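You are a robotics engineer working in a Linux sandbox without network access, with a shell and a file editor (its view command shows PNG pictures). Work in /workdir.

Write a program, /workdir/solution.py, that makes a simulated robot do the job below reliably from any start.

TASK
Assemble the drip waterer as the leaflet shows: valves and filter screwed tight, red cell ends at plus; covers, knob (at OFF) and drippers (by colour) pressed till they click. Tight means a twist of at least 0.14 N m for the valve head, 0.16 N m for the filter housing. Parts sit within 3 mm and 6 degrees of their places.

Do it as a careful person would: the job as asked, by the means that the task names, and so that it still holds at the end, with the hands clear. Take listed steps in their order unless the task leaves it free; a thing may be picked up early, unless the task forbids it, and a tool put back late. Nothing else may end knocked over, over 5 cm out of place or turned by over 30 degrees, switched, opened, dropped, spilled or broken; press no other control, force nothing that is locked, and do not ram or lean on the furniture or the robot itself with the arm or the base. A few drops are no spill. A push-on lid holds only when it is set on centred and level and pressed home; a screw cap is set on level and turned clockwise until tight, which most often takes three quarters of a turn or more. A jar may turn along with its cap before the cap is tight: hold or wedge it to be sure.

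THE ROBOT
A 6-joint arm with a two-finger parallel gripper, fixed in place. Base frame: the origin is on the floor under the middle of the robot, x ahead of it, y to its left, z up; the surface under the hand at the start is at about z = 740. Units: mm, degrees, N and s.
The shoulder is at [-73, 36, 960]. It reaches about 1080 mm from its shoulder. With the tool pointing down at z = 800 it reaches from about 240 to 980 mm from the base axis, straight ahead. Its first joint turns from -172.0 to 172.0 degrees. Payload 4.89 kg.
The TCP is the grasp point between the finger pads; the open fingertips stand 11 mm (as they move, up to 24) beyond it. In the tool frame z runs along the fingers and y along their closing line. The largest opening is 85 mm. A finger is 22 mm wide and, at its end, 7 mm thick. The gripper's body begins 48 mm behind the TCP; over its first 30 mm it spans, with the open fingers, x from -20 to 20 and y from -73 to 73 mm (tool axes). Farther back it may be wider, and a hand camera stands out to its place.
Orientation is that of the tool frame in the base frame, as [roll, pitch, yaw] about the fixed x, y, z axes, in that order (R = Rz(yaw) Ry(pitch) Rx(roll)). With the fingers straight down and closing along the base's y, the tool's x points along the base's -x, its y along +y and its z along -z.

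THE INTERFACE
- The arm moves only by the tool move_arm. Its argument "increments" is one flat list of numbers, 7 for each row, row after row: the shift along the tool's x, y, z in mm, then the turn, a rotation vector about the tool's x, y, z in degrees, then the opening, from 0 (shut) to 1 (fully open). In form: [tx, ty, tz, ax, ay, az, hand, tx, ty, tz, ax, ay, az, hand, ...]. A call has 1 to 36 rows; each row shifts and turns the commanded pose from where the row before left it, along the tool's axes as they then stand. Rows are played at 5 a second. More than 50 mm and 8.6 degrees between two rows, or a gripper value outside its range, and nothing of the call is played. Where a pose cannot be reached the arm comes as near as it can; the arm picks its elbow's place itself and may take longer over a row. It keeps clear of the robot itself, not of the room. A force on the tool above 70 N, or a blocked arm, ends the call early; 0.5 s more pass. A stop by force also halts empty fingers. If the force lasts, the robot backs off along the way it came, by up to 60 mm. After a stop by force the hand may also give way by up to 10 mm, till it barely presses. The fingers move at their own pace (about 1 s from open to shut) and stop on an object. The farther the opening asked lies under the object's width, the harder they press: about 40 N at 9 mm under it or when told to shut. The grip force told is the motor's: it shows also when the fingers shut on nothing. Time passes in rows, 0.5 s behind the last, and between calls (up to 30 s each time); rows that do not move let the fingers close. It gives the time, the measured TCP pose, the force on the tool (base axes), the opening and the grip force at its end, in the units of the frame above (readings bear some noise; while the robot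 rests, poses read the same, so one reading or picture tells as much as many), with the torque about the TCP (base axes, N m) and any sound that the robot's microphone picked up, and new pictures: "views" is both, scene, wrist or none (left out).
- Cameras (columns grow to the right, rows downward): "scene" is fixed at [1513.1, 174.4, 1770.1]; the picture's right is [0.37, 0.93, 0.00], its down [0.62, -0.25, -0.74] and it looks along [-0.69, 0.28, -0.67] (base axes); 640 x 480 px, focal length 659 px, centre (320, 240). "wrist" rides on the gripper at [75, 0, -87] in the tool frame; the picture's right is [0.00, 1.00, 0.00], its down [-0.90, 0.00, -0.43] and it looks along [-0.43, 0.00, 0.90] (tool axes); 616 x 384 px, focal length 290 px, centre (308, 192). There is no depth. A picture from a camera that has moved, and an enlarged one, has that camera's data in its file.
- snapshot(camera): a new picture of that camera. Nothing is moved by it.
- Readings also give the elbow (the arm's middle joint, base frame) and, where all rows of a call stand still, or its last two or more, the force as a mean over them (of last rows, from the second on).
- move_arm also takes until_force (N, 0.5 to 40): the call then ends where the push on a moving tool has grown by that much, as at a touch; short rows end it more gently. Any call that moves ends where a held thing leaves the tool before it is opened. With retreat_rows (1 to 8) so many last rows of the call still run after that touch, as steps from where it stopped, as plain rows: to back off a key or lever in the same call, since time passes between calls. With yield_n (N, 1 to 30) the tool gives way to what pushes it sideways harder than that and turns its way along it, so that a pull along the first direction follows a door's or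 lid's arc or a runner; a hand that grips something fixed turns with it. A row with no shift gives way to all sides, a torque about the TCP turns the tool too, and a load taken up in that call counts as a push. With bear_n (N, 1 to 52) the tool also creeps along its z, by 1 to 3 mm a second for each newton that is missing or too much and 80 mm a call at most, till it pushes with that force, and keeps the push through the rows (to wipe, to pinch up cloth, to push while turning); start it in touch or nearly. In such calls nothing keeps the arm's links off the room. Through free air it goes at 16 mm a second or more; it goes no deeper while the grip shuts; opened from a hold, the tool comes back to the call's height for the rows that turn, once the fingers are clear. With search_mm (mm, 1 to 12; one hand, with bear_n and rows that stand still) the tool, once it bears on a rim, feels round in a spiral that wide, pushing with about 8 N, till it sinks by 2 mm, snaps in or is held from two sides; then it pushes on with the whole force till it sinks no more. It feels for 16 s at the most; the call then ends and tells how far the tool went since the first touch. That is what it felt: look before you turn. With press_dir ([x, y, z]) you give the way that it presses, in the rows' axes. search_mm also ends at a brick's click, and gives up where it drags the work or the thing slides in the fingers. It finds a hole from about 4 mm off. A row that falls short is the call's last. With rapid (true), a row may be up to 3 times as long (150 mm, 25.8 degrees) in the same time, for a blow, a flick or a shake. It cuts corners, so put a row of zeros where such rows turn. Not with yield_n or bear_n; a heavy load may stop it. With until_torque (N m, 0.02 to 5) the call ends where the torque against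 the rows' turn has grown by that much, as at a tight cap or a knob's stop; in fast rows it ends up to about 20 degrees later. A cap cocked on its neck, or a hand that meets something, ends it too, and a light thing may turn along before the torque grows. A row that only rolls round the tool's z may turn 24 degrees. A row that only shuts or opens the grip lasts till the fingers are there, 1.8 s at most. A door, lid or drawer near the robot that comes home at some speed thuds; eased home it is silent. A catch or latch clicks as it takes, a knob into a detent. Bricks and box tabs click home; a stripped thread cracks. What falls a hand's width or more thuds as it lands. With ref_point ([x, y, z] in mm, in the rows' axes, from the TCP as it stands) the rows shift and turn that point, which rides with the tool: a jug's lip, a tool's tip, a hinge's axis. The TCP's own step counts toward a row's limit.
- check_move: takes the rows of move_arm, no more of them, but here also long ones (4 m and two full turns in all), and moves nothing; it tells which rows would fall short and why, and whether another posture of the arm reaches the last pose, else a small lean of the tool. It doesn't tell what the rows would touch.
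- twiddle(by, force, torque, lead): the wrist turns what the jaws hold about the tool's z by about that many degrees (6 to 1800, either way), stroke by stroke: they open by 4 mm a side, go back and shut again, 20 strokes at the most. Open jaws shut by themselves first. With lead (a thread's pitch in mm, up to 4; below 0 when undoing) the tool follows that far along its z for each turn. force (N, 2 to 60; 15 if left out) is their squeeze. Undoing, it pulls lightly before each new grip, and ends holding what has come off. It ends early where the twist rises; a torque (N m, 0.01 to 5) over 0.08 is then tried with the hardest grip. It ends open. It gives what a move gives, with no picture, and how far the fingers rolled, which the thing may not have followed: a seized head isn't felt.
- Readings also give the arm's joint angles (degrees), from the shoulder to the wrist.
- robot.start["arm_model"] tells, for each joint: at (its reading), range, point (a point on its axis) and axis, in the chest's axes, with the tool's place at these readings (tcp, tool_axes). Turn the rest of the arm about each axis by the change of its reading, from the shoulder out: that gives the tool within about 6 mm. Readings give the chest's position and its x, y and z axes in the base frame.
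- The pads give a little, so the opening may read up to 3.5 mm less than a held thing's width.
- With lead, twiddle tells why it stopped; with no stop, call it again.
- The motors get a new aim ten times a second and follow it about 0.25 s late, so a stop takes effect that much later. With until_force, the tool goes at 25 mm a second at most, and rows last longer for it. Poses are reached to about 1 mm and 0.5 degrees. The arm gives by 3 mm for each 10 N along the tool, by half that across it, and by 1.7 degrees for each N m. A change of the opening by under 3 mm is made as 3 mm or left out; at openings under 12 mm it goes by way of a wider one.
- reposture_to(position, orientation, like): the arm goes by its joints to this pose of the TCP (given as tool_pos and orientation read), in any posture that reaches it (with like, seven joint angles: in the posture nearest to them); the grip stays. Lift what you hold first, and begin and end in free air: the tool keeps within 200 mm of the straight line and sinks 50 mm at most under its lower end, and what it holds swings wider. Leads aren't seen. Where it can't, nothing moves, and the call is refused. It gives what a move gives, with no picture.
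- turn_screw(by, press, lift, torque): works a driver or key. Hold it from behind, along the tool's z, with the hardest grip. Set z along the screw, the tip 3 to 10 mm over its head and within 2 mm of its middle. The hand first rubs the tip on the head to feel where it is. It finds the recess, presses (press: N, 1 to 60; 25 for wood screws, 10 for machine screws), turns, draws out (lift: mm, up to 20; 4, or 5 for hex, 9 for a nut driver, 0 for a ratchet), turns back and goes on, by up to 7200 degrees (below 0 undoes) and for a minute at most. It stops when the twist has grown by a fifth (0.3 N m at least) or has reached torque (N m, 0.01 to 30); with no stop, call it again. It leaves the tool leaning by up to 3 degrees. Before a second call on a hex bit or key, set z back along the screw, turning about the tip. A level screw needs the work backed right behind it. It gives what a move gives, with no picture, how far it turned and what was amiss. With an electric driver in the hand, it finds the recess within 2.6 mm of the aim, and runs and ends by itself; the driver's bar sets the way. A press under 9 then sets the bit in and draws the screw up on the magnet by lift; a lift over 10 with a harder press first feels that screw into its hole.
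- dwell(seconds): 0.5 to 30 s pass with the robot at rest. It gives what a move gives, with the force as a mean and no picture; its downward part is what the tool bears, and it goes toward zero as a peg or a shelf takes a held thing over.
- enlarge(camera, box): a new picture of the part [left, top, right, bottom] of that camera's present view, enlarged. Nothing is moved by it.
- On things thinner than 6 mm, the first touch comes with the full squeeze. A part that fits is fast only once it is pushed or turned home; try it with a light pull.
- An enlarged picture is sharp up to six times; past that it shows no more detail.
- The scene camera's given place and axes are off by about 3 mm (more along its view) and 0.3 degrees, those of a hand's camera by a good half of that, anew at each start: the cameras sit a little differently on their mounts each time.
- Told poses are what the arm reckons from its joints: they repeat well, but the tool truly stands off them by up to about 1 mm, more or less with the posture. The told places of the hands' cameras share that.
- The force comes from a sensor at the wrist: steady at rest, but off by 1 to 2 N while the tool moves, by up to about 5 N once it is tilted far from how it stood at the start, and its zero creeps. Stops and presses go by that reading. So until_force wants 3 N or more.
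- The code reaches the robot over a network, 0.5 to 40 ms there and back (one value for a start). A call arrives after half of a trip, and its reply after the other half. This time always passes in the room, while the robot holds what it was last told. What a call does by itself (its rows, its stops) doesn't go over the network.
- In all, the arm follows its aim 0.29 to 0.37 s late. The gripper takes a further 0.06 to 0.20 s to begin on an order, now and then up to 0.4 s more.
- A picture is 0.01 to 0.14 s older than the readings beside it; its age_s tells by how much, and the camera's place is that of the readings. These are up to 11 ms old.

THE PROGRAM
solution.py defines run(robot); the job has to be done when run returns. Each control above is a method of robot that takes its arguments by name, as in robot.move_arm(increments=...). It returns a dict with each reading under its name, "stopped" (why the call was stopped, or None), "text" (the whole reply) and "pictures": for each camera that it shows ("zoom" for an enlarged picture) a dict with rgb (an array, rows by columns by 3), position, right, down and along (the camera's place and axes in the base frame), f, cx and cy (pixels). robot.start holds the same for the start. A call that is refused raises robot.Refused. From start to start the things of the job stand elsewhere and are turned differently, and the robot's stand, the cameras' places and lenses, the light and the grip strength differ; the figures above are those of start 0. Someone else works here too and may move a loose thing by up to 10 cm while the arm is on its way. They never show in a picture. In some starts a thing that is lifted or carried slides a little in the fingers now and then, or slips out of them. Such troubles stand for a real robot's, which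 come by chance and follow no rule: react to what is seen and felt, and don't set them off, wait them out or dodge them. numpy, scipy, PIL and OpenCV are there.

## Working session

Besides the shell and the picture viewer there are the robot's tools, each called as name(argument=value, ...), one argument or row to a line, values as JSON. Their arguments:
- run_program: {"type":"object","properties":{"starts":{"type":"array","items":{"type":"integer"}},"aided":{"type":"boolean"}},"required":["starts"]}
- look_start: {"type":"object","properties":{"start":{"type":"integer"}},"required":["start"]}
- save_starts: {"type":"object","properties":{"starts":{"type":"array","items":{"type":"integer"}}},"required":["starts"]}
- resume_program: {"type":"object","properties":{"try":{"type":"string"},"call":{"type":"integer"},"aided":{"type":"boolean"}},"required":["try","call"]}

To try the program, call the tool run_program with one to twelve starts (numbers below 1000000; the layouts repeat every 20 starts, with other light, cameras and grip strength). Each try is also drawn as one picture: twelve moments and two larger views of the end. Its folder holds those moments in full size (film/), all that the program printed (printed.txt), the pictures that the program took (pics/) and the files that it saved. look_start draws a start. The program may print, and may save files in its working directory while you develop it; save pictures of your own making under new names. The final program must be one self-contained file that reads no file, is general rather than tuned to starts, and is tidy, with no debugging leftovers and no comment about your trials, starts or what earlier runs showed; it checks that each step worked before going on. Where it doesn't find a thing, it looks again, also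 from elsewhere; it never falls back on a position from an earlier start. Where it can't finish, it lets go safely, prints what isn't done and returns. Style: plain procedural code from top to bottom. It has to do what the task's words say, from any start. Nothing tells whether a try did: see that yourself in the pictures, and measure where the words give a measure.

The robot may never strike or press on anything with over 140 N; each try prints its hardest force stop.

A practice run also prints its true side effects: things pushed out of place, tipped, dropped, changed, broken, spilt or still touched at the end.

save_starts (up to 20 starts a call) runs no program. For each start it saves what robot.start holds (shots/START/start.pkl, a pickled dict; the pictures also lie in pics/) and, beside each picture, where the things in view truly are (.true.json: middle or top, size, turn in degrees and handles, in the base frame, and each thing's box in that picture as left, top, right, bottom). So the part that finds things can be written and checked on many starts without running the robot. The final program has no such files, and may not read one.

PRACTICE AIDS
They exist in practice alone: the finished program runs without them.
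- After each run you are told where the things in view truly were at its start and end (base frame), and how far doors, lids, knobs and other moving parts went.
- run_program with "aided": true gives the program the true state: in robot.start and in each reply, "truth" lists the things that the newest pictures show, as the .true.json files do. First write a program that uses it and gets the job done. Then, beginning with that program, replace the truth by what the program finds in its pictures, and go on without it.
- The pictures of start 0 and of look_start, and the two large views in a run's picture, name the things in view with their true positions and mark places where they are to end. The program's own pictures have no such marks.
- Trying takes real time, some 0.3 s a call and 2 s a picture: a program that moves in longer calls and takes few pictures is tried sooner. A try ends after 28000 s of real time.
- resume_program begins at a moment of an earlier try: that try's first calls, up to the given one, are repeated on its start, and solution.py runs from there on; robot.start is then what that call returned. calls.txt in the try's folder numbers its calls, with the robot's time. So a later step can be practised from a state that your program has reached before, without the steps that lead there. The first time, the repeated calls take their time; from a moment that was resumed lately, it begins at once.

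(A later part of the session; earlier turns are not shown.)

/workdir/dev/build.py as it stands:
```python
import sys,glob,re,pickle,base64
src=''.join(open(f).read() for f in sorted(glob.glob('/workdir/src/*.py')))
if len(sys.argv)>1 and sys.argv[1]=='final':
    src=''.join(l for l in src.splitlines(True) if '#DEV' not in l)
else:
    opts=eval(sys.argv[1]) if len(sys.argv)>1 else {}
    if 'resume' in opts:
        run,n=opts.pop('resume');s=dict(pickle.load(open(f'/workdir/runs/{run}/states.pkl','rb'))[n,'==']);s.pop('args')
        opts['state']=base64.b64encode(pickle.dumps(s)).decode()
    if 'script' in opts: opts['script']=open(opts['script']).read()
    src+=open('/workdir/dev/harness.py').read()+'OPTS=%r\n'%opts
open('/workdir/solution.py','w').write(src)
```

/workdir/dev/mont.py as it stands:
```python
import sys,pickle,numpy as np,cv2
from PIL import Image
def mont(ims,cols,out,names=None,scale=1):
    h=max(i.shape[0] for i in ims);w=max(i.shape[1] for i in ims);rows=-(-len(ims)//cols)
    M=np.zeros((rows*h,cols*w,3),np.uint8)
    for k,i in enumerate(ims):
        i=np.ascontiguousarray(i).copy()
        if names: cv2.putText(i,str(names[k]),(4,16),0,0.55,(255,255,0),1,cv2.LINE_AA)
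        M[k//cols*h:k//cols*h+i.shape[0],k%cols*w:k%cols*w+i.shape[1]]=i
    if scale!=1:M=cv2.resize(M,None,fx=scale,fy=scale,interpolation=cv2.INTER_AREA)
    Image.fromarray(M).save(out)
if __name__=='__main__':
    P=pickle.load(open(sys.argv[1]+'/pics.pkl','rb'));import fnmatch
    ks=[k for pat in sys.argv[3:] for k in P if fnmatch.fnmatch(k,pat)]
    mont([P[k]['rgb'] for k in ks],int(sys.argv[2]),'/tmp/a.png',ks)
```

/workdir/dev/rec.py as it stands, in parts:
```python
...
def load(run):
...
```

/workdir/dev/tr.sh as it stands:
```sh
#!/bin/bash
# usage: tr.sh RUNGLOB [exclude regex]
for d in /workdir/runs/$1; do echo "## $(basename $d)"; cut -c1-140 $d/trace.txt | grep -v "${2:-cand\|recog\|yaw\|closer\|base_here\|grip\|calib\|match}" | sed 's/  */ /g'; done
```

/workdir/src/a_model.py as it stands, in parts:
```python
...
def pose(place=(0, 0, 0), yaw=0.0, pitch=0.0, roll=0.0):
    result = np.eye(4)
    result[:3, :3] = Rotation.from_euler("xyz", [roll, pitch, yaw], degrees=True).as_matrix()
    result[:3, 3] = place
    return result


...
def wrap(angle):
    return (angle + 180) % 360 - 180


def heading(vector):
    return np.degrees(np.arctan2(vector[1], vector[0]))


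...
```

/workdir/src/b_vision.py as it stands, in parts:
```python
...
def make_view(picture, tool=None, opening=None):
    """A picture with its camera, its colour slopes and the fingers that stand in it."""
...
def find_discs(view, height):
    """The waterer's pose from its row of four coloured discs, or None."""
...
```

```bash
cd /workdir && cat > dev/t_spot.py <<'E'
exec(open('/workdir/dev/vis.py').read())
import json
bad=[]
for s in list(range(20))+list(range(900,920)):
    st=pickle.load(open(f'shots/{s}/start.pkl','rb'));t=None
    for f in glob.glob(f'shots/{s}/pics/*.true.json'):
        d=json.load(open(f))
        for x in (d if isinstance(d,list) else d.get('things',d.get('truth'))):
            if 'base' in x['name']:t=x
    B=pose(list(t['centre'][:2])+[770.2],t['yaw'])@pose((2,-2,0));out=[]
    for c,p in st['pictures'].items():
        g=find_discs(make_view(p),770.2)
        out.append((c,None if g is None else (round(np.linalg.norm(g[:2,3]-B[:2,3])),round(wrap(heading(g[:3,0])-t['yaw']),1))))
    if out[0][1] is None or any(o[1] and o[1][0]>15 for o in out): print(s,out,np.round(st['tool_pos']));bad.append(s)
ims=[]
for s in bad:
    st=pickle.load(open(f'shots/{s}/start.pkl','rb'));ims.append(st['pictures']['scene']['rgb'])
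mont(ims,3,'/tmp/a.png',[str(s) for s in bad],0.8)
E
python3 dev/t_spot.py
```

```text
Traceback (most recent call last):
  File "/workdir/dev/t_spot.py", line 18, in <module>
    mont(ims,3,'/tmp/a.png',[str(s) for s in bad],0.8)
    ~~~~^^^^^^^^^^^^^^^^^^^^^^^^^^^^^^^^^^^^^^^^^^^^^^
  File "/workdir/dev/mont.py", line 4, in mont
    h=max(i.shape[0] for i in ims);w=max(i.shape[1] for i in ims);rows=-(-len(ims)//cols)
ValueError: max() iterable argument is empty
```

```bash
cd /workdir && sed -i 's/^    if out\[0\]\[1\] is None.*$/    print(s,out,end=" | ")\n&/; /^ims=\[\]/,$d' dev/t_spot.py && python3 dev/t_spot.py | sed "s/np.float64//g; s/[()',]//g; s/scene/s/g; s/wrist/w/g"
```

```text
0 [s 13 -1.3 w None] | 1 [s 3 -1.2 w None] | 2 [s 5 -1.5 w 3 -0.4] | 3 [s 4 -1.1 w 2 -0.3] | 4 [s 2 -1.4 w 1 -0.0] | 5 [s 6 -0.9 w 2 0.2] | 6 [s 4 -1.4 w None] | 7 [s 7 -0.8 w None] | 8 [s 1 -1.4 w 4 0.2] | 9 [s 6 -1.4 w 4 -1.4] | 10 [s 4 -1.9 w 1 -0.8] | 11 [s 4 -1.9 w 3 -0.9] | 12 [s 7 -1.8 w None] | 13 [s 5 -0.7 w None] | 14 [s 4 -0.3 w 3 0.0] | 15 [s 6 -0.9 w 4 0.2] | 16 [s 3 -0.7 w 3 -0.1] | 17 [s 6 -1.4 w 5 0.0] | 18 [s 4 -1.4 w None] | 19 [s 5 -1.2 w None] | 900 [s 4 -1.5 w None] | 901 [s 2 -0.8 w None] | 902 [s 9 -1.3 w None] | 903 [s 3 -1.3 w None] | 904 [s 4 -1.3 w None] | 905 [s 4 -0.4 w 3 -0.2] | 906 [s 4 -1.6 w 1 -0.9] | 907 [s 6 -0.7 w None] | 908 [s 7 -1.5 w 3 -0.0] | 909 [s 2 -1.4 w None] | 910 [s 7 -1.3 w 2 -1.1] | 911 [s 5 -1.3 w None] | 912 [s 9 -2.3 w None] | 913 [s 3 -0.9 w None] | 914 [s 2 -1.5 w 2 0.2] | 915 [s 2 -1.1 w 4 0.7] | 916 [s 7 -1.1 w 4 -0.1] | 917 [s 4 -0.8 w 3 -0.4] | 918 [s 8 -0.8 w 0 -0.6] | 919 [s 7 -0.7 w 1 0.3] | 
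```

```bash
cd /workdir && python3 dev/build.py
```

```text
(no output)
```

run_program(
  starts=[28,29,30,31,32,33,34,35,36,37,38,39],
  aided=true,
)

```text
start 28: the program ran to its end; ended at 1194 s after 530 calls; force stops 0; side effects: none; picture: runs/019_start28/film.png
truly, at the start (base frame, mm): waterer base middle [460.0, 413.0, 764.0], turned 139.0 degrees; filter screen middle [640.0, 117.0, 764.0], turned 135.0 degrees; pump roller middle [302.0, 578.0, 751.0], turned 135.0 degrees; pump roller middle [267.0, 613.0, 751.0], turned 135.0 degrees; pump roller middle [231.0, 648.0, 751.0], turned 135.0 degrees; waterer cell middle [361.0, 672.0, 751.0], turned 135.0 degrees; waterer cell middle [325.0, 636.0, 751.0], turned 135.0 degrees; valve head middle [594.0, 255.0, 758.0], turned 135.0 degrees; dripper middle [686.0, 255.0, 755.0], turned 135.0 degrees; valve head middle [640.0, 209.0, 758.0], turned 135.0 degrees; dripper middle [682.0, 343.0, 755.0], turned 135.0 degrees; valve head middle [686.0, 163.0, 758.0], turned 135.0 degrees; dripper middle [732.0, 209.0, 755.0], turned 135.0 degrees; valve head middle [548.0, 209.0, 758.0], turned 135.0 degrees; dripper middle [640.0, 301.0, 755.0], turned 135.0 degrees; filter housing middle [594.0, 163.0, 768.0], turned 135.0 degrees
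truly, at the end (base frame, mm): waterer base middle [459.0, 413.0, 764.0], turned 139.0 degrees; filter screen middle [506.0, 300.0, 790.0], turned 105.0 degrees; pump roller middle [435.0, 374.0, 780.0], turned -158.0 degrees; pump roller middle [457.0, 355.0, 780.0], turned -174.0 degrees; valve head middle [556.0, 349.0, 785.0], turned 19.0 degrees; dripper middle [590.0, 388.0, 783.0], turned 135.0 degrees; valve head middle [439.0, 452.0, 785.0], turned 138.0 degrees; dripper middle [551.0, 422.0, 783.0], turned 173.0 degrees; valve head middle [517.0, 383.0, 785.0], turned 84.0 degrees; dripper middle [512.0, 457.0, 783.0], turned -165.0 degrees; valve head middle [478.0, 418.0, 785.0], turned -174.0 degrees; dripper middle [473.0, 491.0, 783.0], turned -165.0 degrees; filter housing middle [506.0, 300.0, 795.0], turned 157.0 degrees; pump cover middle [440.0, 359.0, 789.0], turned 135.0 degrees; cell cover middle [358.0, 431.0, 782.0], turned 139.0 degrees; timer knob middle [410.0, 518.0, 778.0], turned 138.0 degrees
valve head: it does not go in
The waterer is assembled.

start 29: the program ran to its end; ended at 1162 s after 504 calls; force stops 0; side effects: none; picture: runs/019_start29/film.png
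truly, at the start (base frame, mm): waterer base middle [552.0, 404.0, 764.0], turned 136.0 degrees; filter screen middle [753.0, 84.0, 764.0], turned 135.0 degrees; pump roller middle [408.0, 542.0, 751.0], turned 135.0 degrees; pump roller middle [373.0, 578.0, 751.0], turned 135.0 degrees; pump roller middle [337.0, 613.0, 751.0], turned 135.0 degrees; waterer cell middle [467.0, 636.0, 751.0], turned 135.0 degrees; waterer cell middle [431.0, 601.0, 751.0], turned 135.0 degrees; valve head middle [706.0, 222.0, 758.0], turned 135.0 degrees; dripper middle [798.0, 223.0, 755.0], turned 135.0 degrees; valve head middle [753.0, 176.0, 758.0], turned 135.0 degrees; dripper middle [794.0, 311.0, 755.0], turned 135.0 degrees; valve head middle [799.0, 131.0, 758.0], turned 135.0 degrees; dripper middle [845.0, 177.0, 755.0], turned 135.0 degrees; valve head middle [661.0, 176.0, 758.0], turned 135.0 degrees; dripper middle [752.0, 268.0, 755.0], turned 135.0 degrees; filter housing middle [707.0, 130.0, 768.0], turned 135.0 degrees
truly, at the end (base frame, mm): waterer base middle [551.0, 403.0, 764.0], turned 135.0 degrees; filter screen middle [592.0, 288.0, 790.0], turned -180.0 degrees; pump roller middle [546.0, 345.0, 780.0], turned -157.0 degrees; pump roller middle [518.0, 338.0, 780.0], turned -164.0 degrees; pump roller middle [525.0, 367.0, 780.0], turned -164.0 degrees; valve head middle [533.0, 444.0, 785.0], turned -160.0 degrees; dripper middle [680.0, 370.0, 783.0], turned 135.0 degrees; valve head middle [570.0, 407.0, 785.0], turned 145.0 degrees; dripper middle [644.0, 407.0, 783.0], turned -180.0 degrees; valve head middle [607.0, 370.0, 785.0], turned -156.0 degrees; dripper middle [607.0, 444.0, 783.0], turned 76.0 degrees; valve head middle [644.0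, 334.0, 785.0], turned 133.0 degrees; dripper middle [570.0, 481.0, 783.0], turned -163.0 degrees; filter housing middle [592.0, 288.0, 795.0], turned 156.0 degrees; pump cover middle [529.0, 350.0, 789.0], turned 135.0 degrees; cell cover middle [451.0, 428.0, 782.0], turned 135.0 degrees
The waterer is assembled.

start 30: the program ran to its end; ended at 1084 s after 475 calls; force stops 0; side effects: none; picture: runs/019_start30/film.png
truly, at the start (base frame, mm): waterer base middle [540.0, 364.0, 764.0], turned 136.0 degrees; filter screen middle [711.0, 46.0, 764.0], turned 135.0 degrees; pump roller middle [372.0, 507.0, 751.0], turned 135.0 degrees; pump roller middle [337.0, 542.0, 751.0], turned 135.0 degrees; pump roller middle [302.0, 578.0, 751.0], turned 135.0 degrees; waterer cell middle [448.0, 692.0, 747.0], turned -49.0 degrees; waterer cell middle [396.0, 566.0, 751.0], turned 135.0 degrees; valve head middle [665.0, 184.0, 758.0], turned 135.0 degrees; dripper middle [757.0, 184.0, 755.0], turned 135.0 degrees; valve head middle [711.0, 138.0, 758.0], turned 135.0 degrees; dripper middle [753.0, 273.0, 755.0], turned 135.0 degrees; valve head middle [757.0, 92.0, 758.0], turned 135.0 degrees; dripper middle [803.0, 138.0, 755.0], turned 135.0 degrees; valve head middle [619.0, 138.0, 758.0], turned 135.0 degrees; dripper middle [711.0, 230.0, 755.0], turned 135.0 degrees; filter housing middle [665.0, 92.0, 768.0], turned 135.0 degrees
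truly, at the end (base frame, mm): waterer base middle [539.0, 363.0, 764.0], turned 135.0 degrees; filter screen middle [580.0, 248.0, 790.0], turned 180.0 degrees; pump roller middle [506.0, 298.0, 780.0], turned -152.0 degrees; pump roller middle [534.0, 305.0, 780.0], turned -158.0 degrees; pump roller middle [513.0, 326.0, 780.0], turned -164.0 degrees; valve head middle [595.0, 330.0, 785.0], turned 18.0 degrees; dripper middle [668.0, 330.0, 783.0], turned 135.0 degrees; valve head middle [558.0, 366.0, 785.0], turned 143.0 degrees; dripper middle [631.0, 367.0, 783.0], turned 180.0 degrees; valve head middle [521.0, 403.0, 785.0], turned -158.0 degrees; dripper middle [595.0, 403.0, 783.0], turned -165.0 degrees; valve head middle [632.0, 293.0, 785.0], turned -174.0 degrees; dripper middle [558.0, 440.0, 783.0], turned -165.0 degrees; filter housing middle [580.0, 248.0, 795.0], turned 157.0 degrees; pump cover middle [517.0, 310.0, 789.0], turned 135.0 degrees; cell cover middle [439.0, 387.0, 782.0], turned 135.0 degrees
The waterer is assembled.

start 31: the program ran to its end; ended at 802 s after 292 calls; force stops 0; side effects: none; picture: runs/019_start31/film.png
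truly, at the start (base frame, mm): waterer base middle [521.0, 503.0, 764.0], turned 139.0 degrees; filter screen middle [711.0, 187.0, 764.0], turned 135.0 degrees; pump roller middle [373.0, 648.0, 751.0], turned 135.0 degrees; pump roller middle [337.0, 684.0, 751.0], turned 135.0 degrees; pump roller middle [302.0, 719.0, 751.0], turned 135.0 degrees; waterer cell middle [431.0, 743.0, 751.0], turned 135.0 degrees; waterer cell middle [396.0, 707.0, 751.0], turned 135.0 degrees; valve head middle [665.0, 325.0, 758.0], turned 135.0 degrees; dripper middle [757.0, 325.0, 755.0], turned 135.0 degrees; valve head middle [711.0, 279.0, 758.0], turned 135.0 degrees; dripper middle [753.0, 414.0, 755.0], turned 135.0 degrees; valve head middle [757.0, 233.0, 758.0], turned 135.0 degrees; dripper middle [803.0, 279.0, 755.0], turned 135.0 degrees; valve head middle [619.0, 279.0, 758.0], turned 135.0 degrees; dripper middle [711.0, 371.0, 755.0], turned 135.0 degrees; filter housing middle [665.0, 233.0, 768.0], turned 135.0 degrees
truly, at the end (base frame, mm): waterer base middle [520.0, 502.0, 764.0], turned 139.0 degrees; filter screen middle [567.0, 390.0, 790.0], turned 90.0 degrees; pump roller middle [490.0, 435.0, 780.0], turned -151.0 degrees; pump roller middle [501.0, 588.0, 776.0], turned -153.0 degrees; pump roller middle [518.0, 444.0, 780.0], turned -165.0 degrees; waterer cell middle [431.0, 743.0, 751.0], turned 135.0 degrees; waterer cell middle [396.0, 707.0, 751.0], turned 135.0 degrees; valve head middle [538.0, 507.0, 785.0], turned -156.0 degrees; dripper middle [757.0, 325.0, 755.0], turned 135.0 degrees; valve head middle [577.0, 473.0, 785.0], turned 159.0 degrees; dripper middle [753.0, 414.0, 755.0], turned 135.0 degrees; valve head middle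 [499.0, 541.0, 785.0], turned 131.0 degrees; dripper middle [803.0, 279.0, 755.0], turned 135.0 degrees; valve head middle [616.0, 438.0, 785.0], turned -171.0 degrees; dripper middle [711.0, 371.0, 755.0], turned 135.0 degrees; filter housing middle [567.0, 390.0, 795.0], turned 175.0 degrees
valve head: it left the fingers
pump roller: it is no longer where it was seen
pump roller: it left the fingers
pump roller: it is no longer where it was seen
pump roller: it is no longer where it was seen
pump roller: it is no longer where it was seen
pump roller: the grip missed
Not done: pump roller, pump cover, cell, cell, cell cover, red dripper, yellow dripper, green dripper, blue dripper, knob

start 32: the simulator could not run this start; take another

start 33: the program ran to its end; ended at 1141 s after 508 calls; force stops 0; side effects: none; picture: runs/019_start33/film.png
truly, at the start (base frame, mm): waterer base middle [529.0, 430.0, 764.0], turned 143.0 degrees; filter screen middle [711.0, 117.0, 764.0], turned 135.0 degrees; pump roller middle [373.0, 578.0, 751.0], turned 135.0 degrees; pump roller middle [337.0, 613.0, 751.0], turned 135.0 degrees; pump roller middle [302.0, 648.0, 751.0], turned 135.0 degrees; waterer cell middle [431.0, 672.0, 751.0], turned 135.0 degrees; waterer cell middle [396.0, 636.0, 751.0], turned 135.0 degrees; valve head middle [665.0, 255.0, 758.0], turned 135.0 degrees; dripper middle [757.0, 255.0, 755.0], turned 135.0 degrees; valve head middle [711.0, 209.0, 758.0], turned 135.0 degrees; dripper middle [753.0, 343.0, 755.0], turned 135.0 degrees; valve head middle [757.0, 163.0, 758.0], turned 135.0 degrees; dripper middle [803.0, 209.0, 755.0], turned 135.0 degrees; valve head middle [619.0, 209.0, 758.0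], turned 135.0 degrees; dripper middle [711.0, 301.0, 755.0], turned 135.0 degrees; filter housing middle [665.0, 163.0, 768.0], turned 135.0 degrees
truly, at the end (base frame, mm): waterer base middle [529.0, 430.0, 764.0], turned 143.0 degrees; filter screen middle [585.0, 321.0, 790.0], turned 105.0 degrees; pump roller middle [532.0, 372.0, 780.0], turned -149.0 degrees; pump roller middle [508.0, 390.0, 780.0], turned -165.0 degrees; valve head middle [506.0, 467.0, 785.0], turned -143.0 degrees; dripper middle [662.0, 415.0, 783.0], turned 135.0 degrees; valve head middle [589.0, 405.0, 785.0], turned 138.0 degrees; dripper middle [620.0, 446.0, 783.0], turned 179.0 degrees; valve head middle [547.0, 436.0, 785.0], turned 84.0 degrees; dripper middle [578.0, 478.0, 783.0], turned -164.0 degrees; valve head middle [630.0, 374.0, 785.0], turned 173.0 degrees; dripper middle [537.0, 509.0, 783.0], turned -164.0 degrees; filter housing middle [585.0, 321.0, 795.0], turned 175.0 degrees; pump cover middle [515.0, 374.0, 789.0], turned 135.0 degrees; cell cover middle [427.0, 440.0, 782.0], turned 143.0 degrees; timer knob middle [472.0, 530.0, 778.0], turned 142.0 degrees
The waterer is assembled.

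start 34: the program crashed; ended at 113 s after 69 calls; force stops 0; side effects: drip bowl is still touched; picture: runs/019_start34/film.png
truly, at the start (base frame, mm): waterer base middle [463.0, 438.0, 764.0], turned 139.0 degrees; filter screen middle [640.0, 117.0, 764.0], turned 135.0 degrees; pump roller middle [302.0, 578.0, 751.0], turned 135.0 degrees; pump roller middle [267.0, 613.0, 751.0], turned 135.0 degrees; pump roller middle [231.0, 648.0, 751.0], turned 135.0 degrees; waterer cell middle [361.0, 672.0, 751.0], turned 135.0 degrees; waterer cell middle [325.0, 636.0, 751.0], turned 135.0 degrees; valve head middle [594.0, 255.0, 758.0], turned 135.0 degrees; dripper middle [686.0, 255.0, 755.0], turned 135.0 degrees; valve head middle [640.0, 209.0, 758.0], turned 135.0 degrees; dripper middle [682.0, 343.0, 755.0], turned 135.0 degrees; valve head middle [686.0, 163.0, 758.0], turned 135.0 degrees; dripper middle [732.0, 209.0, 755.0], turned 135.0 degrees; valve head middle [548.0, 209.0, 758.0], turned 135.0 degrees; dripper middle [640.0, 301.0, 755.0], turned 135.0 degrees; filter housing middle [594.0, 163.0, 768.0], turned 135.0 degrees
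truly, at the end (base frame, mm): waterer base middle [462.0, 437.0, 764.0], turned 139.0 degrees; filter screen middle [510.0, 325.0, 790.0], turned 105.0 degrees; pump roller middle [302.0, 578.0, 751.0], turned 135.0 degrees; pump roller middle [267.0, 613.0, 751.0], turned 135.0 degrees; pump roller middle [231.0, 648.0, 751.0], turned 135.0 degrees; waterer cell middle [361.0, 672.0, 751.0], turned 135.0 degrees; waterer cell middle [325.0, 636.0, 751.0], turned 135.0 degrees; valve head middle [594.0, 255.0, 758.0], turned 135.0 degrees; dripper middle [686.0, 255.0, 755.0], turned 135.0 degrees; valve head middle [640.0, 209.0, 758.0], turned 135.0 degrees; dripper middle [682.0, 343.0, 755.0], turned 135.0 degrees; valve head middle [686.0, 163.0, 758.0], turned 135.0 degrees; dripper middle [732.0, 209.0, 755.0], turned 135.0 degrees; valve head middle [548.0, 209.0, 758.0], turned 135.0 degrees; dripper middle [640.0, 301.0, 755.0], turned 135.0 degrees; filter housing middle [510.0, 325.0, 801.0], turned 164.0 degrees
Traceback (most recent call last):
  File "solution.py", line 1117, in run
    _run(R)
    ~~~~^^^
  File "solution.py", line 1064, in run
    if not install(bot, *steps[0]):
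           ~~~~~~~^^^^^^^^^^^^^^^^
  File "solution.py", line 1003, in install
    set_in(bot, seat)
    ~~~~~~^^^^^^^^^^^
  File "solution.py", line 911, in set_in
    home = enter(bot, seat)
  File "solution.py", line 901, in enter
    trace("felt", short_of(bot, home), bot.base[:3, :3].T @ (carry(bot.tool, bot.load.held[:3, 3]) - carry(home, bot.load.held[:3, 3])), bot.clicked, bot.reply["stopped"][18:50])  #DEV
                                                                                                                                                      ~~~~~~~~~~~~~~~~~~~~^^^^^^^
TypeError: 'NoneType' object is not subscriptable

start 35: the program ran to its end; ended at 1074 s after 498 calls; force stops 0; side effects: none; picture: runs/019_start35/film.png
truly, at the start (base frame, mm): waterer base middle [520.0, 348.0, 764.0], turned 131.0 degrees; filter screen middle [711.0, 51.0, 764.0], turned 136.0 degrees; pump roller middle [373.0, 507.0, 751.0], turned 135.0 degrees; pump roller middle [337.0, 542.0, 751.0], turned 135.0 degrees; pump roller middle [302.0, 578.0, 751.0], turned 135.0 degrees; waterer cell middle [457.0, 669.0, 747.0], turned 133.0 degrees; waterer cell middle [396.0, 566.0, 751.0], turned 135.0 degrees; valve head middle [664.0, 188.0, 758.0], turned 136.0 degrees; dripper middle [756.0, 190.0, 755.0], turned 136.0 degrees; valve head middle [710.0, 143.0, 758.0], turned 136.0 degrees; dripper middle [751.0, 278.0, 755.0], turned 136.0 degrees; valve head middle [757.0, 98.0, 758.0], turned 136.0 degrees; dripper middle [802.0, 144.0, 755.0], turned 136.0 degrees; valve head middle [618.0, 142.0, 758.0], turned 136.0 degrees; dripper middle [709.0, 235.0, 755.0], turned 136.0 degrees; filter housing middle [665.0, 96.0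, 768.0], turned 136.0 degrees
truly, at the end (base frame, mm): waterer base middle [519.0, 348.0, 764.0], turned 131.0 degrees; filter screen middle [552.0, 230.0, 790.0], turned -171.0 degrees; pump roller middle [510.0, 291.0, 780.0], turned -161.0 degrees; pump roller middle [491.0, 313.0, 780.0], turned -160.0 degrees; valve head middle [539.0, 350.0, 785.0], turned -162.0 degrees; dripper middle [646.0, 306.0, 783.0], turned 144.0 degrees; valve head middle [573.0, 311.0, 785.0], turned 144.0 degrees; dripper middle [612.0, 345.0, 783.0], turned 165.0 degrees; valve head middle [607.0, 272.0, 785.0], turned -163.0 degrees; dripper middle [578.0, 384.0, 783.0], turned -165.0 degrees; valve head middle [504.0, 389.0, 785.0], turned -169.0 degrees; dripper middle [544.0, 424.0, 783.0], turned -164.0 degrees; filter housing middle [552.0, 230.0, 795.0], turned 154.0 degrees; pump cover middle [494.0, 297.0, 789.0], turned 150.0 degrees; cell cover middle [422.0, 379.0, 782.0], turned 131.0 degrees; timer knob middle [484.0, 458.0, 778.0], turned 131.0 degrees
The waterer is assembled.

start 36: the program ran to its end; ended at 1064 s after 479 calls; force stops 0; side effects: none; picture: runs/019_start36/film.png
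truly, at the start (base frame, mm): waterer base middle [526.0, 416.0, 764.0], turned 140.0 degrees; filter screen middle [711.0, 117.0, 764.0], turned 135.0 degrees; pump roller middle [372.0, 578.0, 751.0], turned 135.0 degrees; pump roller middle [337.0, 613.0, 751.0], turned 135.0 degrees; pump roller middle [302.0, 649.0, 751.0], turned 135.0 degrees; waterer cell middle [431.0, 672.0, 751.0], turned 135.0 degrees; waterer cell middle [396.0, 637.0, 751.0], turned 135.0 degrees; valve head middle [665.0, 255.0, 758.0], turned 135.0 degrees; dripper middle [757.0, 255.0, 755.0], turned 135.0 degrees; valve head middle [711.0, 209.0, 758.0], turned 135.0 degrees; dripper middle [753.0, 343.0, 755.0], turned 135.0 degrees; valve head middle [757.0, 163.0, 758.0], turned 135.0 degrees; dripper middle [802.0, 209.0, 755.0], turned 135.0 degrees; valve head middle [619.0, 209.0, 758.0], turned 135.0 degrees; dripper middle [711.0, 301.0, 755.0], turned 135.0 degrees; filter housing middle [665.0, 163.0, 768.0], turned 135.0 degrees
truly, at the end (base frame, mm): waterer base middle [526.0, 415.0, 764.0], turned 140.0 degrees; filter screen middle [576.0, 304.0, 790.0], turned 105.0 degrees; pump roller middle [498.0, 347.0, 780.0], turned -153.0 degrees; pump roller middle [526.0, 357.0, 780.0], turned -163.0 degrees; pump roller middle [503.0, 376.0, 780.0], turned -164.0 degrees; valve head middle [584.0, 387.0, 785.0], turned -159.0 degrees; dripper middle [657.0, 394.0, 783.0], turned 135.0 degrees; valve head middle [544.0, 421.0, 785.0], turned 141.0 degrees; dripper middle [618.0, 427.0, 783.0], turned 180.0 degrees; valve head middle [504.0, 454.0, 785.0], turned -140.0 degrees; dripper middle [578.0, 460.0, 783.0], turned -164.0 degrees; valve head middle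 [624.0, 354.0, 785.0], turned -178.0 degrees; dripper middle [538.0, 494.0, 783.0], turned -165.0 degrees; filter housing middle [576.0, 304.0, 795.0], turned 157.0 degrees; pump cover middle [509.0, 361.0, 789.0], turned 135.0 degrees; cell cover middle [424.0, 431.0, 782.0], turned 140.0 degrees
The waterer is assembled.

start 37: the program ran to its end; ended at 1060 s after 476 calls; force stops 0; side effects: none; picture: runs/019_start37/film.png
truly, at the start (base frame, mm): waterer base middle [527.0, 496.0, 764.0], turned 140.0 degrees; filter screen middle [711.0, 188.0, 764.0], turned 135.0 degrees; pump roller middle [372.0, 649.0, 751.0], turned 135.0 degrees; pump roller middle [337.0, 684.0, 751.0], turned 135.0 degrees; pump roller middle [302.0, 719.0, 751.0], turned 135.0 degrees; waterer cell middle [431.0, 743.0, 751.0], turned 135.0 degrees; waterer cell middle [396.0, 707.0, 751.0], turned 135.0 degrees; valve head middle [665.0, 326.0, 758.0], turned 135.0 degrees; dripper middle [756.0, 326.0, 755.0], turned 135.0 degrees; valve head middle [711.0, 280.0, 758.0], turned 135.0 degrees; dripper middle [753.0, 414.0, 755.0], turned 135.0 degrees; valve head middle [757.0, 234.0, 758.0], turned 135.0 degrees; dripper middle [802.0, 280.0, 755.0], turned 135.0 degrees; valve head middle [619.0, 280.0, 758.0], turned 135.0 degrees; dripper middle [710.0, 372.0, 755.0], turned 135.0 degrees; filter housing middle [665.0, 234.0, 768.0], turned 135.0 degrees
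truly, at the end (base frame, mm): waterer base middle [526.0, 495.0, 764.0], turned 140.0 degrees; filter screen middle [576.0, 383.0, 790.0], turned 106.0 degrees; pump roller middle [526.0, 437.0, 780.0], turned -151.0 degrees; pump roller middle [498.0, 427.0, 780.0], turned -149.0 degrees; pump roller middle [503.0, 456.0, 780.0], turned -140.0 degrees; valve head middle [545.0, 500.0, 785.0], turned -156.0 degrees; dripper middle [658.0, 473.0, 783.0], turned 125.0 degrees; valve head middle [585.0, 466.0, 785.0], turned 143.0 degrees; dripper middle [618.0, 506.0, 783.0], turned 106.0 degrees; valve head middle [505.0, 534.0, 785.0], turned 84.0 degrees; dripper middle [579.0, 540.0, 783.0], turned 75.0 degrees; valve head middle [625.0, 433.0, 785.0], turned -173.0 degrees; dripper middle [539.0, 573.0, 783.0], turned -164.0 degrees; filter housing middle [576.0, 383.0, 795.0], turned -10.0 degrees; pump cover middle [509.0, 440.0, 789.0], turned 135.0 degrees; cell cover middle [425.0, 511.0, 782.0], turned 140.0 degrees
The waterer is assembled.

start 38: the program ran to its end; ended at 1073 s after 489 calls; force stops 0; side effects: none; picture: runs/019_start38/film.png
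truly, at the start (base frame, mm): waterer base middle [525.0, 362.0, 764.0], turned 139.0 degrees; filter screen middle [711.0, 46.0, 764.0], turned 135.0 degrees; pump roller middle [373.0, 507.0, 751.0], turned 135.0 degrees; pump roller middle [337.0, 542.0, 751.0], turned 135.0 degrees; pump roller middle [302.0, 578.0, 751.0], turned 135.0 degrees; waterer cell middle [431.0, 601.0, 751.0], turned 135.0 degrees; waterer cell middle [396.0, 566.0, 751.0], turned 135.0 degrees; valve head middle [665.0, 184.0, 758.0], turned 135.0 degrees; dripper middle [757.0, 184.0, 755.0], turned 135.0 degrees; valve head middle [711.0, 138.0, 758.0], turned 135.0 degrees; dripper middle [753.0, 272.0, 755.0], turned 135.0 degrees; valve head middle [757.0, 92.0, 758.0], turned 135.0 degrees; dripper middle [803.0, 138.0, 755.0], turned 135.0 degrees; valve head middle [619.0, 138.0, 758.0], turned 135.0 degrees; dripper middle [711.0, 230.0, 755.0], turned 135.0 degrees; filter housing middle [665.0, 92.0, 768.0], turned 135.0 degrees
truly, at the end (base frame, mm): waterer base middle [525.0, 361.0, 764.0], turned 138.0 degrees; filter screen middle [572.0, 248.0, 790.0], turned 90.0 degrees; pump roller middle [495.0, 294.0, 780.0], turned -154.0 degrees; pump roller middle [523.0, 303.0, 780.0], turned -154.0 degrees; pump roller middle [501.0, 323.0, 780.0], turned -165.0 degrees; valve head middle [505.0, 400.0, 785.0], turned -157.0 degrees; dripper middle [656.0, 335.0, 783.0], turned 135.0 degrees; valve head middle [583.0, 331.0, 785.0], turned 139.0 degrees; dripper middle [617.0, 370.0, 783.0], turned 180.0 degrees; valve head middle [544.0, 365.0, 785.0], turned 81.0 degrees; dripper middle [578.0, 404.0, 783.0], turned -165.0 degrees; valve head middle [622.0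, 296.0, 785.0], turned -176.0 degrees; dripper middle [539.0, 439.0, 783.0], turned -165.0 degrees; filter housing middle [572.0, 248.0, 795.0], turned 175.0 degrees; pump cover middle [506.0, 307.0, 789.0], turned 105.0 degrees; cell cover middle [424.0, 380.0, 782.0], turned 138.0 degrees
pump cover: the fingers met something
The waterer is assembled.

start 39: the program crashed; ended at 745 s after 243 calls; force stops 0; side effects: drip hood is still touched; picture: runs/019_start39/film.png
truly, at the start (base frame, mm): waterer base middle [547.0, 433.0, 764.0], turned 132.0 degrees; filter screen middle [711.0, 117.0, 764.0], turned 135.0 degrees; pump roller middle [372.0, 578.0, 751.0], turned 135.0 degrees; pump roller middle [337.0, 613.0, 751.0], turned 135.0 degrees; pump roller middle [302.0, 649.0, 751.0], turned 135.0 degrees; waterer cell middle [431.0, 672.0, 751.0], turned 135.0 degrees; waterer cell middle [396.0, 637.0, 751.0], turned 135.0 degrees; valve head middle [665.0, 255.0, 758.0], turned 135.0 degrees; dripper middle [757.0, 255.0, 755.0], turned 135.0 degrees; valve head middle [711.0, 209.0, 758.0], turned 135.0 degrees; dripper middle [753.0, 343.0, 755.0], turned 135.0 degrees; valve head middle [757.0, 163.0, 758.0], turned 135.0 degrees; dripper middle [802.0, 209.0, 755.0], turned 135.0 degrees; valve head middle [619.0, 209.0, 758.0], turned 135.0 degrees; dripper middle [711.0, 301.0, 755.0], turned 135.0 degrees; filter housing middle [665.0, 163.0, 768.0], turned 135.0 degrees
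truly, at the end (base frame, mm): waterer base middle [545.0, 431.0, 764.0], turned 132.0 degrees; filter screen middle [579.0, 314.0, 790.0], turned 165.0 degrees; pump roller middle [517.0, 396.0, 780.0], turned -151.0 degrees; pump roller middle [508.0, 368.0, 780.0], turned -180.0 degrees; pump roller middle [537.0, 374.0, 780.0], turned -161.0 degrees; waterer cell middle [431.0, 672.0, 751.0], turned 135.0 degrees; waterer cell middle [396.0, 637.0, 751.0], turned 135.0 degrees; valve head middle [599.0, 395.0, 785.0], turned -157.0 degrees; dripper middle [757.0, 255.0, 755.0], turned 135.0 degrees; valve head middle [530.0, 473.0, 785.0], turned 144.0 degrees; dripper middle [753.0, 343.0, 755.0], turned 135.0 degrees; valve head middle [565.0, 434.0, 785.0], turned -156.0 degrees; dripper middle [802.0, 209.0, 755.0], turned 135.0 degrees; valve head middle [634.0, 356.0, 785.0], turned 173.0 degrees; dripper middle [711.0, 301.0, 755.0], turned 135.0 degrees; filter housing middle [579.0, 314.0, 795.0], turned 157.0 degrees
Traceback (most recent call last):
  File "solution.py", line 1117, in run
    _run(R)
    ~~~~^^^
  File "solution.py", line 1064, in run
    if not install(bot, *steps[0]):
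           ~~~~~~~^^^^^^^^^^^^^^^^
  File "solution.py", line 1003, in install
    set_in(bot, seat)
    ~~~~~~^^^^^^^^^^^
  File "solution.py", line 911, in set_in
    home = enter(bot, seat)
  File "solution.py", line 901, in enter
    trace("felt", short_of(bot, home), bot.base[:3, :3].T @ (carry(bot.tool, bot.load.held[:3, 3]) - carry(home, bot.load.held[:3, 3])), bot.clicked, bot.reply["stopped"][18:50])  #DEV
                                                                                                                                                      ~~~~~~~~~~~~~~~~~~~~^^^^^^^
TypeError: 'NoneType' object is not subscriptable
```

```bash
cd /workdir; for s in 34 39; do dev/tr.sh "019_start$s" | tail -4; python3 - <<E
import pickle
st,log,_=pickle.load(open('runs/019_start$s/rec.pkl','rb'))
for n,k,r in log[-2:]: print(n,{a:b for a,b in k.items() if a!='increments'},r['text'].replace('\n',' / ')[:900])
E
done; dev/tr.sh 019_start28 | grep -B22 -A12 TROUBLE; dev/tr.sh 019_start38 'cand\|recog' | grep -B6 -A8 TROUBLE
```

```text
50 seated [ 0.19 -0.16 -0.03 -0. ] [0.79] [0.62]
50 == filter housing 73.1
64 in hand [-0.08 -0.21 0.05 -0.55 -0. ] [0.74] [ 0.01 0. 46.57]
68 touch 9.29 [ 0.38 -0.61 9.29] False
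move_arm {'until_force': 4} clock: 96.2 / tool_pos: [510.8, 326.1, 825.4] / orientation: [179.7, 0.0, -130.9] / contact_force: [0.0, -0.1, 0.6] / moment: [0.04, -0.04, 0.03] / width: 37.4 / finger_force: 43.7 / joint angles: [21.8, 23.4, 0.0, 112.7, 136.0, 89.8, -27.3] / elbow: [214.0, 69.0, 1349.9] / joints allow a turn about the tool's z of: [200.0, -140.0] / chest position: [0.1, -0.1, 960.2] / chest axes: [[1.0, 0.0, 0.0], [0.0, 1.0, 0.0], [0.0, 0.0, 1.0]] / stopped in row 6: the force on the tool changed by as much as was asked; the commanded pose now lies on the row's line, as far along as the tool got
move_arm {'bear_n': 9, 'search_mm': 2} clock: 113.4 / tool_pos: [510.1, 324.5, 821.4] / orientation: [179.4, 0.0, -131.6] / contact_force: [-0.4, 2.3, 7.3] / mean force: [-1.03, -0.84, 7.66] / moment: [0.03, -0.04, -0.03] / width: 37.4 / finger_force: 44.0 / joint angles: [21.6, 23.6, 0.0, 113.1, 136.4, 89.5, -26.9] / elbow: [215.8, 68.8, 1349.1] / joints allow a turn about the tool's z of: [200.0, -140.0] / the tool went since the first touch: [-0.7, -1.8, -3.9] / chest position: [0.0, -0.1, 960.2] / chest axes: [[1.0, 0.0, 0.0001], [0.0, 1.0, 0.0], [-0.0001, 0.0, 1.0]]
225 seated [ 0.12 -0.15 -0.05 -0. ] [0.91] [0.99]
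225 == pump cover 704.3
239 in hand [-0.64 -0.22 0.02 -0.75 0. ] [0.81] [-0.12 0. 52.24]
242 touch 5.74 [0.11 0.33 5.74] False
move_arm {'until_force': 4} clock: 727.6 / tool_pos: [519.2, 378.5, 827.2] / orientation: [180.0, 0.0, -138.1] / contact_force: [0.0, 0.6, 1.0] / moment: [-0.1, 0.0, -0.02] / width: 20.0 / finger_force: 37.9 / joint angles: [26.5, 27.2, 0.0, 106.0, 133.2, 90.0, -15.4] / elbow: [231.2, 93.0, 1338.1] / joints allow a turn about the tool's z of: [190.0, -160.0] / chest position: [0.0, 0.0, 960.0] / chest axes: [[1.0, 0.0, 0.0], [0.0, 1.0, 0.0], [0.0, 0.0, 1.0]] / stopped in row 13: the force on the tool changed by as much as was asked; the commanded pose now lies on the row's line, as far along as the tool got
move_arm {'bear_n': 9, 'search_mm': 2} clock: 744.8 / tool_pos: [519.4, 379.1, 822.5] / orientation: [180.0, -0.3, -137.7] / contact_force: [2.6, 3.0, 6.3] / mean force: [0.11, 2.71, 7.93] / moment: [-0.06, -0.1, -0.03] / width: 20.0 / finger_force: 37.5 / joint angles: [26.6, 27.8, 0.0, 105.9, 133.4, 90.1, -15.8] / elbow: [234.1, 95.0, 1335.9] / joints allow a turn about the tool's z of: [190.0, -160.0] / the tool went since the first touch: [0.2, 0.5, -4.5] / chest position: [0.0, 0.0, 960.0] / chest axes: [[1.0, 0.0, 0.0], [0.0, 1.0, 0.0], [0.0, 0.0, 1.0]]
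30 in hand [-0.21 -0.04 -0.14 0.09 -0. ] [0.95] [ 0.25 0. 46.73]
33 touch 5.71 [-0.08 -0.72 5.71] False
34 press 12 -0.49 False
35 press 22 -0.49 False
44 top press 25 -0.1 False
48 seated [0.02 0.01 0.08 0. ] [0.87] [0.67]
48 == filter housing 73.3
62 in hand [-0.23 -0.03 -0.18 0.05 -0. ] [0.78] [ 0.7 0. 46.85]
66 touch 9.33 [ 0.61 -0.62 9.33] False
67 felt 5.43 [0.38 1.11 5.43] False it sank and bears again, or is h
68 twiddle the twist at the wrist rose to the torque asked for 1024.0 8
72 seated [ 0.02 0.1 -1. -0.01] [0.76] [1.]
72 == valve head 183.9
86 in hand [ 1.7 -0.02 0.47 1.03 -0. ] [0.57] [ 0.12 0. 41.09]
88 touch 14.85 [ 0.06 1.07 14.84] False
89 felt 8.65 [0.16 0.84 8.62] False it sank and bears again, or is h
92 in hand [ 0.08 -0.05 0.08 0.72 0. ] [0.61] [ 2.24 -0.02 41.55]
94 touch 16.19 [-0.32 0.36 16.19] False
95 felt 8.59 [0. 1.4 8.61] False it sank and bears again, or is h
98 in hand [-0.12 -0.02 0.03 0.25 0. ] [0.62] [ 2.61 -0.07 41.61]
100 touch 16.07 [ 0.09 0.01 16.07] False
101 felt 8.97 [-0.2 1.51 8.98] False it sank and bears again, or is h
101 TROUBLE it does not go in
121 in hand [ 0.01 -0.06 -0.15 0.89 -0. ] [0.83] [ 0.02 0. 40.58]
123 touch 4.07 [-0.39 0.01 4.07] False
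124 twiddle None 1080.0 7
125 twiddle the twist at the wrist rose to the torque asked for 127.0 3
129 seated [-0.06 0. 0.45 -0. ] [0.82] [0.87]
129 == valve head 365.5
143 in hand [-0.01 -0.05 -0.07 1.15 -0. ] [0.77] [ 0.07 0. 40.34]
145 touch 4.63 [-0.26 0.25 4.63] False
146 twiddle the twist at the wrist rose to the torque asked for 1014.0 8
150 seated [-0.05 0. 0.28 -0. ] [0.77] [1.]
150 == valve head 468.3
164 in hand [-0.29 -0.09 -0.12 1.29 0. ] [0.88] [-0.51 0. 40.31]
224 base_here [-0.06 0.2 0.01 -0.01] [0.98]
225 seated [ 0.23 -0.2 0.46 -0. ] [1.] [1.]
225 == pump cover 665.5
230 yaw 75 0.08 0.09
232 closer [231.61 67.55 -33. ] 0.43
234 met 3.4
234 TROUBLE the fingers met something
240 yaw 120 0.08 1.08
242 closer [231.32 70.11 -26.09] 0.89
245 grip 19.6 [ 0.1 0.11 -0.81] [ 171. 130.9 1349. ]
248 base_here [-0.3 0.12 0. -0.04] [0.98]
249 in hand [-0.34 -0.16 0.42 -0.35 0. ] [0.87] [ 0.31 0. 51.29]
251 touch 1.29 [-0.4 -0.38 1.29] False
252 press 12 1.19 False
253 press 22 -0.31 True
```

```bash
cd /workdir && dev/tr.sh 019_start31 'yaw\|calib\|match' | cut -c1-150 | awk 'NR>18' | head -120
```

```text
56 grip 38.1 [-0.61 0.27 -0.65] [ 306.9 47. 1302.9]
59 base_here [ 0.13 -0.12 -0. 0.04] [0.93]
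60 in hand [-0.02 -0.26 0.18 -0.34 0. ] [0.77] [-0.49 0. 46.25]
63 touch 5.18 [-0.17 -0.19 5.18] False
64 twiddle the twist at the wrist rose to the torque asked for 1014.0 8
67 base_here [ 0.04 0.05 -0.01 -0.02] [0.98]
68 seated [ 0.04 0.09 -0.88 -0. ] [0.74] [1.]
68 == valve head 175.9
71 candidates [-223. 104. -28. 0.82 0.99] [-292. 42. -28. 0.81 0.99] [-358. 46. -28. 0.88 0.75] 
73 recognise [-223.49 103.6 -28.1 ] 0.81 0.86
75 closer [-223.77 103.92 -27.08] 0.83
78 grip 25.9 [-0.57 0.38 0.56] [ 292. 66.1 1310. ]
81 base_here [ 0.05 0.02 0.03 -0.05] [0.96]
82 in hand [-0.05 -0.17 -0.12 1.07 -0. ] [0.86] [-0.61 0. 40.68]
84 touch 3.43 [ 0.22 -0.07 3.43] False
85 twiddle the twist at the wrist rose to the torque asked for 1014.0 8
88 base_here [-0.09 -0.12 0.02 -0.05] [0.98]
89 seated [ 0.02 0.04 0.47 -0. ] [0.8] [1.]
89 == valve head 276.9
92 candidates [-292. 42. -28. 0.81 0.98] [-358. 46. -28. 0.87 0.77] [-227. 38. -28. 0.9 0.74] 
94 recognise [-292.35 42.15 -28.17] 0.79 0.87
96 closer [-292.59 42.45 -27.13] 0.88
100 grip 25.7 [-0.01 -0.29 0.61] [ 342. 68. 1271.1]
103 base_here [-0.29 -0.39 -0.01 -0.05] [0.98]
104 in hand [ 0.83 -0.14 0.31 1.06 0. ] [0.75] [-0.17 0. 40.73]
106 touch 6.06 [-0.11 0.56 6.07] False
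107 twiddle the twist at the wrist rose to the torque asked for 1014.0 8
110 base_here [0.13 0.09 0.02 0.04] [0.98]
111 seated [ 0.02 0.03 0.14 -0. ] [0.81] [0.92]
111 == valve head 378.1
114 candidates [-227. 38. -28. 0.86 0.77] [-358. 46. -28. 0.88 0.75] [-41. 64. -0. 0.24 0.65] [-23
116 recognise [-227.46 37.87 -28.27] 0.82 0.92
118 closer [-227.8 38.37 -26.98] 0.85
121 grip 25.7 [0.44 0.6 0.66] [ 323. 88.1 1282. ]
124 base_here [-0.24 0.01 0.02 -0.05] [0.98]
125 in hand [-0.43 -0.14 -0.18 1.4 0. ] [0.82] [ 0.39 0. 40.77]
127 touch 3.72 [ 0.08 -0.08 3.72] False
128 twiddle None 1060.0 7
129 twiddle the twist at the wrist rose to the torque asked for 1.0 2
132 base_here [-0.06 -0.43 -0.02 -0.02] [0.98]
133 seated [ 0.04 -0.06 0.31 -0. ] [0.8] [0.92]
133 == valve head 493.2
136 candidates [-358. 45. -28. 0.88 0.77] [-41. 63. -0. 0.28 0.63] [-127. 55. 1. 0.31 0.43] [-23
138 recognise [-356.98 44.36 -28.14] 0.82 1.0
140 closer [-357.26 44.88 -26.5 ] 0.79
143 grip 25.9 [-0.39 -0.45 0.08] [ 361. 49. 1256.1]
145 >> 514.0 0.0 None stopped in row 24: the held thing left the tool; the commanded pose is now the measured one
145 TROUBLE it left the fingers
149 candidates [ 39. -16. -1. 0.7 0.99] [68. 66. -0. 0.27 0.91] [-98. 52. 0. 0.43 0.5 ] [310. -86. -28.
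151 recognise [ 38.79 -14.61 0.38] 0.89 0.9
153 closer [ 38.7 -14.47 3.43] 0.79
156 grip 25.7 [-0.2 0.01 0.05] [ 263. 178. 1288.9]
159 base_here [-0.18 -0.25 0.01 0.08] [0.96]
160 in hand [-0.17 -0.15 -0.17 1.33 -0. ] [0.86] [-0.2 0. 40.17]
162 touch 3.6 [0.52 0.04 3.6 ] False
163 twiddle None 1060.0 7
164 twiddle the twist at the wrist rose to the torque asked for 8.0 2
167 base_here [-0.44 0.07 0.03 0.19] [0.98]
168 seated [-0.02 0.01 0.38 0. ] [0.85] [0.92]
168 == pump roller 625.9
171 candidates [204. -11. -28. 0.94 1. ] [254. -15. -28. 0.92 1. ] [304. -18. -28. 0.82 1. ] [56. 87. -
173 recognise [204.62 -10.55 -27.51] 0.93 1.0
175 closer [204.62 -10.51 -26.26] 0.94
178 grip 13.2 [-0.07 -0.55 -0.54] [ 232.9 246.1 1259.9]
181 base_here [ 0.23 0.3 0. -0.04] [0.96]
182 in hand [ 0.16 -0.14 0.01 0.04 -0. ] [0.93] [ 0.18 0. 29.86]
186 touch 0.04 [-0.14 -0.07 0.04] False
191 base_here [-0.11 -0.35 -0. -0.03] [0.97]
192 seated [ 0.19 -0.17 0.6 -0. ] [0.97] [0.98]
192 == pump roller 657.2
195 candidates [255. -14. -28. 0.85 1. ] [305. -17. -28. 0.84 1. ] [56. 86. -1. 0.27 1. ] [214. 82. -28.
197 recognise [254.68 -13.49 -27.53] 0.93 1.0
199 closer [254.69 -13.28 -26.17] 0.0
199 TROUBLE it is no longer where it was seen
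203 candidates [196. 15. -28. 0.89 1. ] [304. -17. -28. 0.84 1. ] [202. 133. -28. 0.32 0.95] [56. 87. -
205 recognise [197.1 14.86 -27.52] 0.91 1.0
207 closer [197.07 15.04 -26.41] 0.89
210 grip 14.0 [-0.16 -0.43 0.31] [ 226.9 232.1 1275.1]
212 >> 688.6 0.0 None stopped in row 12: the held thing left the tool; the commanded pose is now the measured one
212 TROUBLE it left the fingers
216 candidates [307. -18. -28. 0.75 1. ] [ 69. -49. 0. 0.37 1. ] [-128. -47. 1. 0.24 1. ] [-148. 
218 recognise [304.46 -16.22 -27.61] 0.95 1.0
220 closer [304.61 -16.35 -25.96] 0.95
223 grip 13.5 [-0.19 -0.15 -0.24] [ 210. 286. 1237.2]
226 base_here [-0.13 0.12 0. 0.06] [0.99]
227 in hand [ 0.29 -0.14 0.09 -0.19 0. ] [0.92] [-0.27 0. 30.16]
231 touch 0.55 [-0.59 0.06 0.55] False
236 base_here [ 0.29 0.1 0.01 -0.01] [0.99]
237 seated [ 0.25 -0.23 -0.17 0. ] [0.98] [0.51]
237 == pump roller 721.4
240 candidates [ 70. -46. -0. 0.41 1. ] [202. 132. -28. 0.3 0.99] [56. 86. -1. 0.22 1. ] [ 67. 83. -28.
242 recognise [ 69.43 -48.55 0.1 ] 0.38 0.98
244 recognise [206.42 151.42 -28.2 ] 0.19 1.0
246 candidates [113. -42. 0. 0.43 0.99] [ 69. -49. 0. 0.36 1. ] [128. -85. -28. 0.22 0.94] [ 35. -76. 
248 recognise [104.89 -41.27 0.27] 0.73 0.88
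250 closer [104.7 -42.17 -0.94] 0.21
250 TROUBLE it is no longer where it was seen
254 candidates [ 69. -48. 0. 0.32 0.91] [55. 87. -0. 0.25 1. ] [215. 82. -28. 0.22 1. ] [245. 53. -28. 
256 recognise [ 68.96 -48.81 0.09] 0.42 0.99
258 recognise [51.16 85.27 0.01] 0.13 0.98
260 candidates [ 69. -49. 0. 0.42 1. ] [113. -42. 0. 0.4 0.96] [129. -85. -28. 0.22 0.93] [ 84. -63. 
262 recognise [ 69.47 -48.59 0.05] 0.44 0.94
264 closer [ 69.49 -48.63 -0.21] 0.35
264 TROUBLE it is no longer where it was seen
268 candidates [ 70. -46. -0. 0.41 1. ] [56. 87. -0. 0.3 1. ] [94. 89. 0. 0.24 0.99] [245. 53. -28. 0.21 
270 recognise [ 69.18 -48.48 0.12] 0.4 0.97
272 recognise [50.43 81.59 0.08] 0.11 0.9
274 candidates [113. -42. 0. 0.39 0.95] [ 69. -49. 0. 0.31 1. ] [ 46. -29. 0. 0.25 0.79] [ 35. -75. 
276 recognise [104.73 -41.13 0.33] 0.69 0.77
278 closer [104.73 -41.84 -0.06] 0.18
278 TROUBLE it is no longer where it was seen
282 candidates [ 70. -47. -0. 0.45 1. ] [202. 133. -28. 0.29 0.99] [57. 87. -0. 0.24 1. ] [244. 52. -28.
284 recognise [ 69.42 -48.7 0.14] 0.44 0.97
286 closer [ 69.47 -48.82 -0.21] 0.41
289 grip 18.9 [0.18 0.29 0.51] [ 273.9 207. 1263.1]
290 TROUBLE the grip missed
```

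```bash
cd /workdir && python3 - <<'E'
import glob,re,pickle,numpy as np
for d in sorted(glob.glob('runs/019_start*')):
    try: S=pickle.load(open(d+'/states.pkl','rb'))
    except: continue
    out=[];cnt=0;felt=0;low=[]
    for (n,k),s in S.items():
        if k=='in hand':
            x,sup=s['args'][0],s['args'][1][0];cnt+=1
            if abs(x[0])>0.95 or abs(x[2])>0.7 or abs(x[3])>2 or sup<0.68: out.append((n,s['name'][:6],np.round(x[[0,2,3]],1).tolist(),round(sup,2)))
        if k=='felt': felt+=1
        if k=='seated' and (s['args'][1][0]<0.65 or abs(s['args'][0][2])>1.5): low.append((n,s['k']-1,round(s['args'][0][2],1),round(s['args'][1][0],2)))
    print(d[-7:],cnt,'felt',felt,str(out).replace('np.float64',''),'LOW',str(low).replace('np.float64',''))
E
python3 dev/rec.py c=3 s=0.8 g=1 019_start28 86 019_start31 216 242 264 240 019_start38 232
```

```text
start28 21 felt 6 [(86, 'valve ', [1.7, 0.5, 1.0], (0.57)), (92, 'valve ', [0.1, 0.1, 0.7], (0.61)), (98, 'valve ', [-0.1, 0.0, 0.3], (0.62)), (369, 'cell c', [0.8, 0.3, -0.8], (0.24))] LOW []
start29 18 felt 4 [(62, 'filter', [-0.4, -0.2, 0.3], (0.64)), (88, 'valve ', [-1.0, -0.3, 1.2], (0.86))] LOW []
start30 18 felt 4 [(60, 'filter', [-0.9, -0.1, -0.5], (0.54)), (303, 'cell', [0.5, 0.1, -0.5], (0.65)), (337, 'cell c', [1.1, 0.0, -0.7], (0.92)), (435, 'blue d', [0.0, 0.0, 0.7], (0.59))] LOW [(289, 10, (-0.4), (0.62))]
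start31 8 felt 0 [] LOW []
start33 18 felt 5 [] LOW []
start34 2 felt 0 [] LOW []
start35 18 felt 2 [(307, 'cell', [-1.2, -0.5, -0.2], (0.86))] LOW []
start36 18 felt 1 [] LOW []
start37 18 felt 2 [(129, 'valve ', [1.3, 0.4, 1.1], (0.68))] LOW []
start38 18 felt 3 [(337, 'cell c', [0.7, 0.9, -0.6], (0.95))] LOW []
start39 10 felt 1 [] LOW [(71, 1, (-0.9), (0.65))]
```

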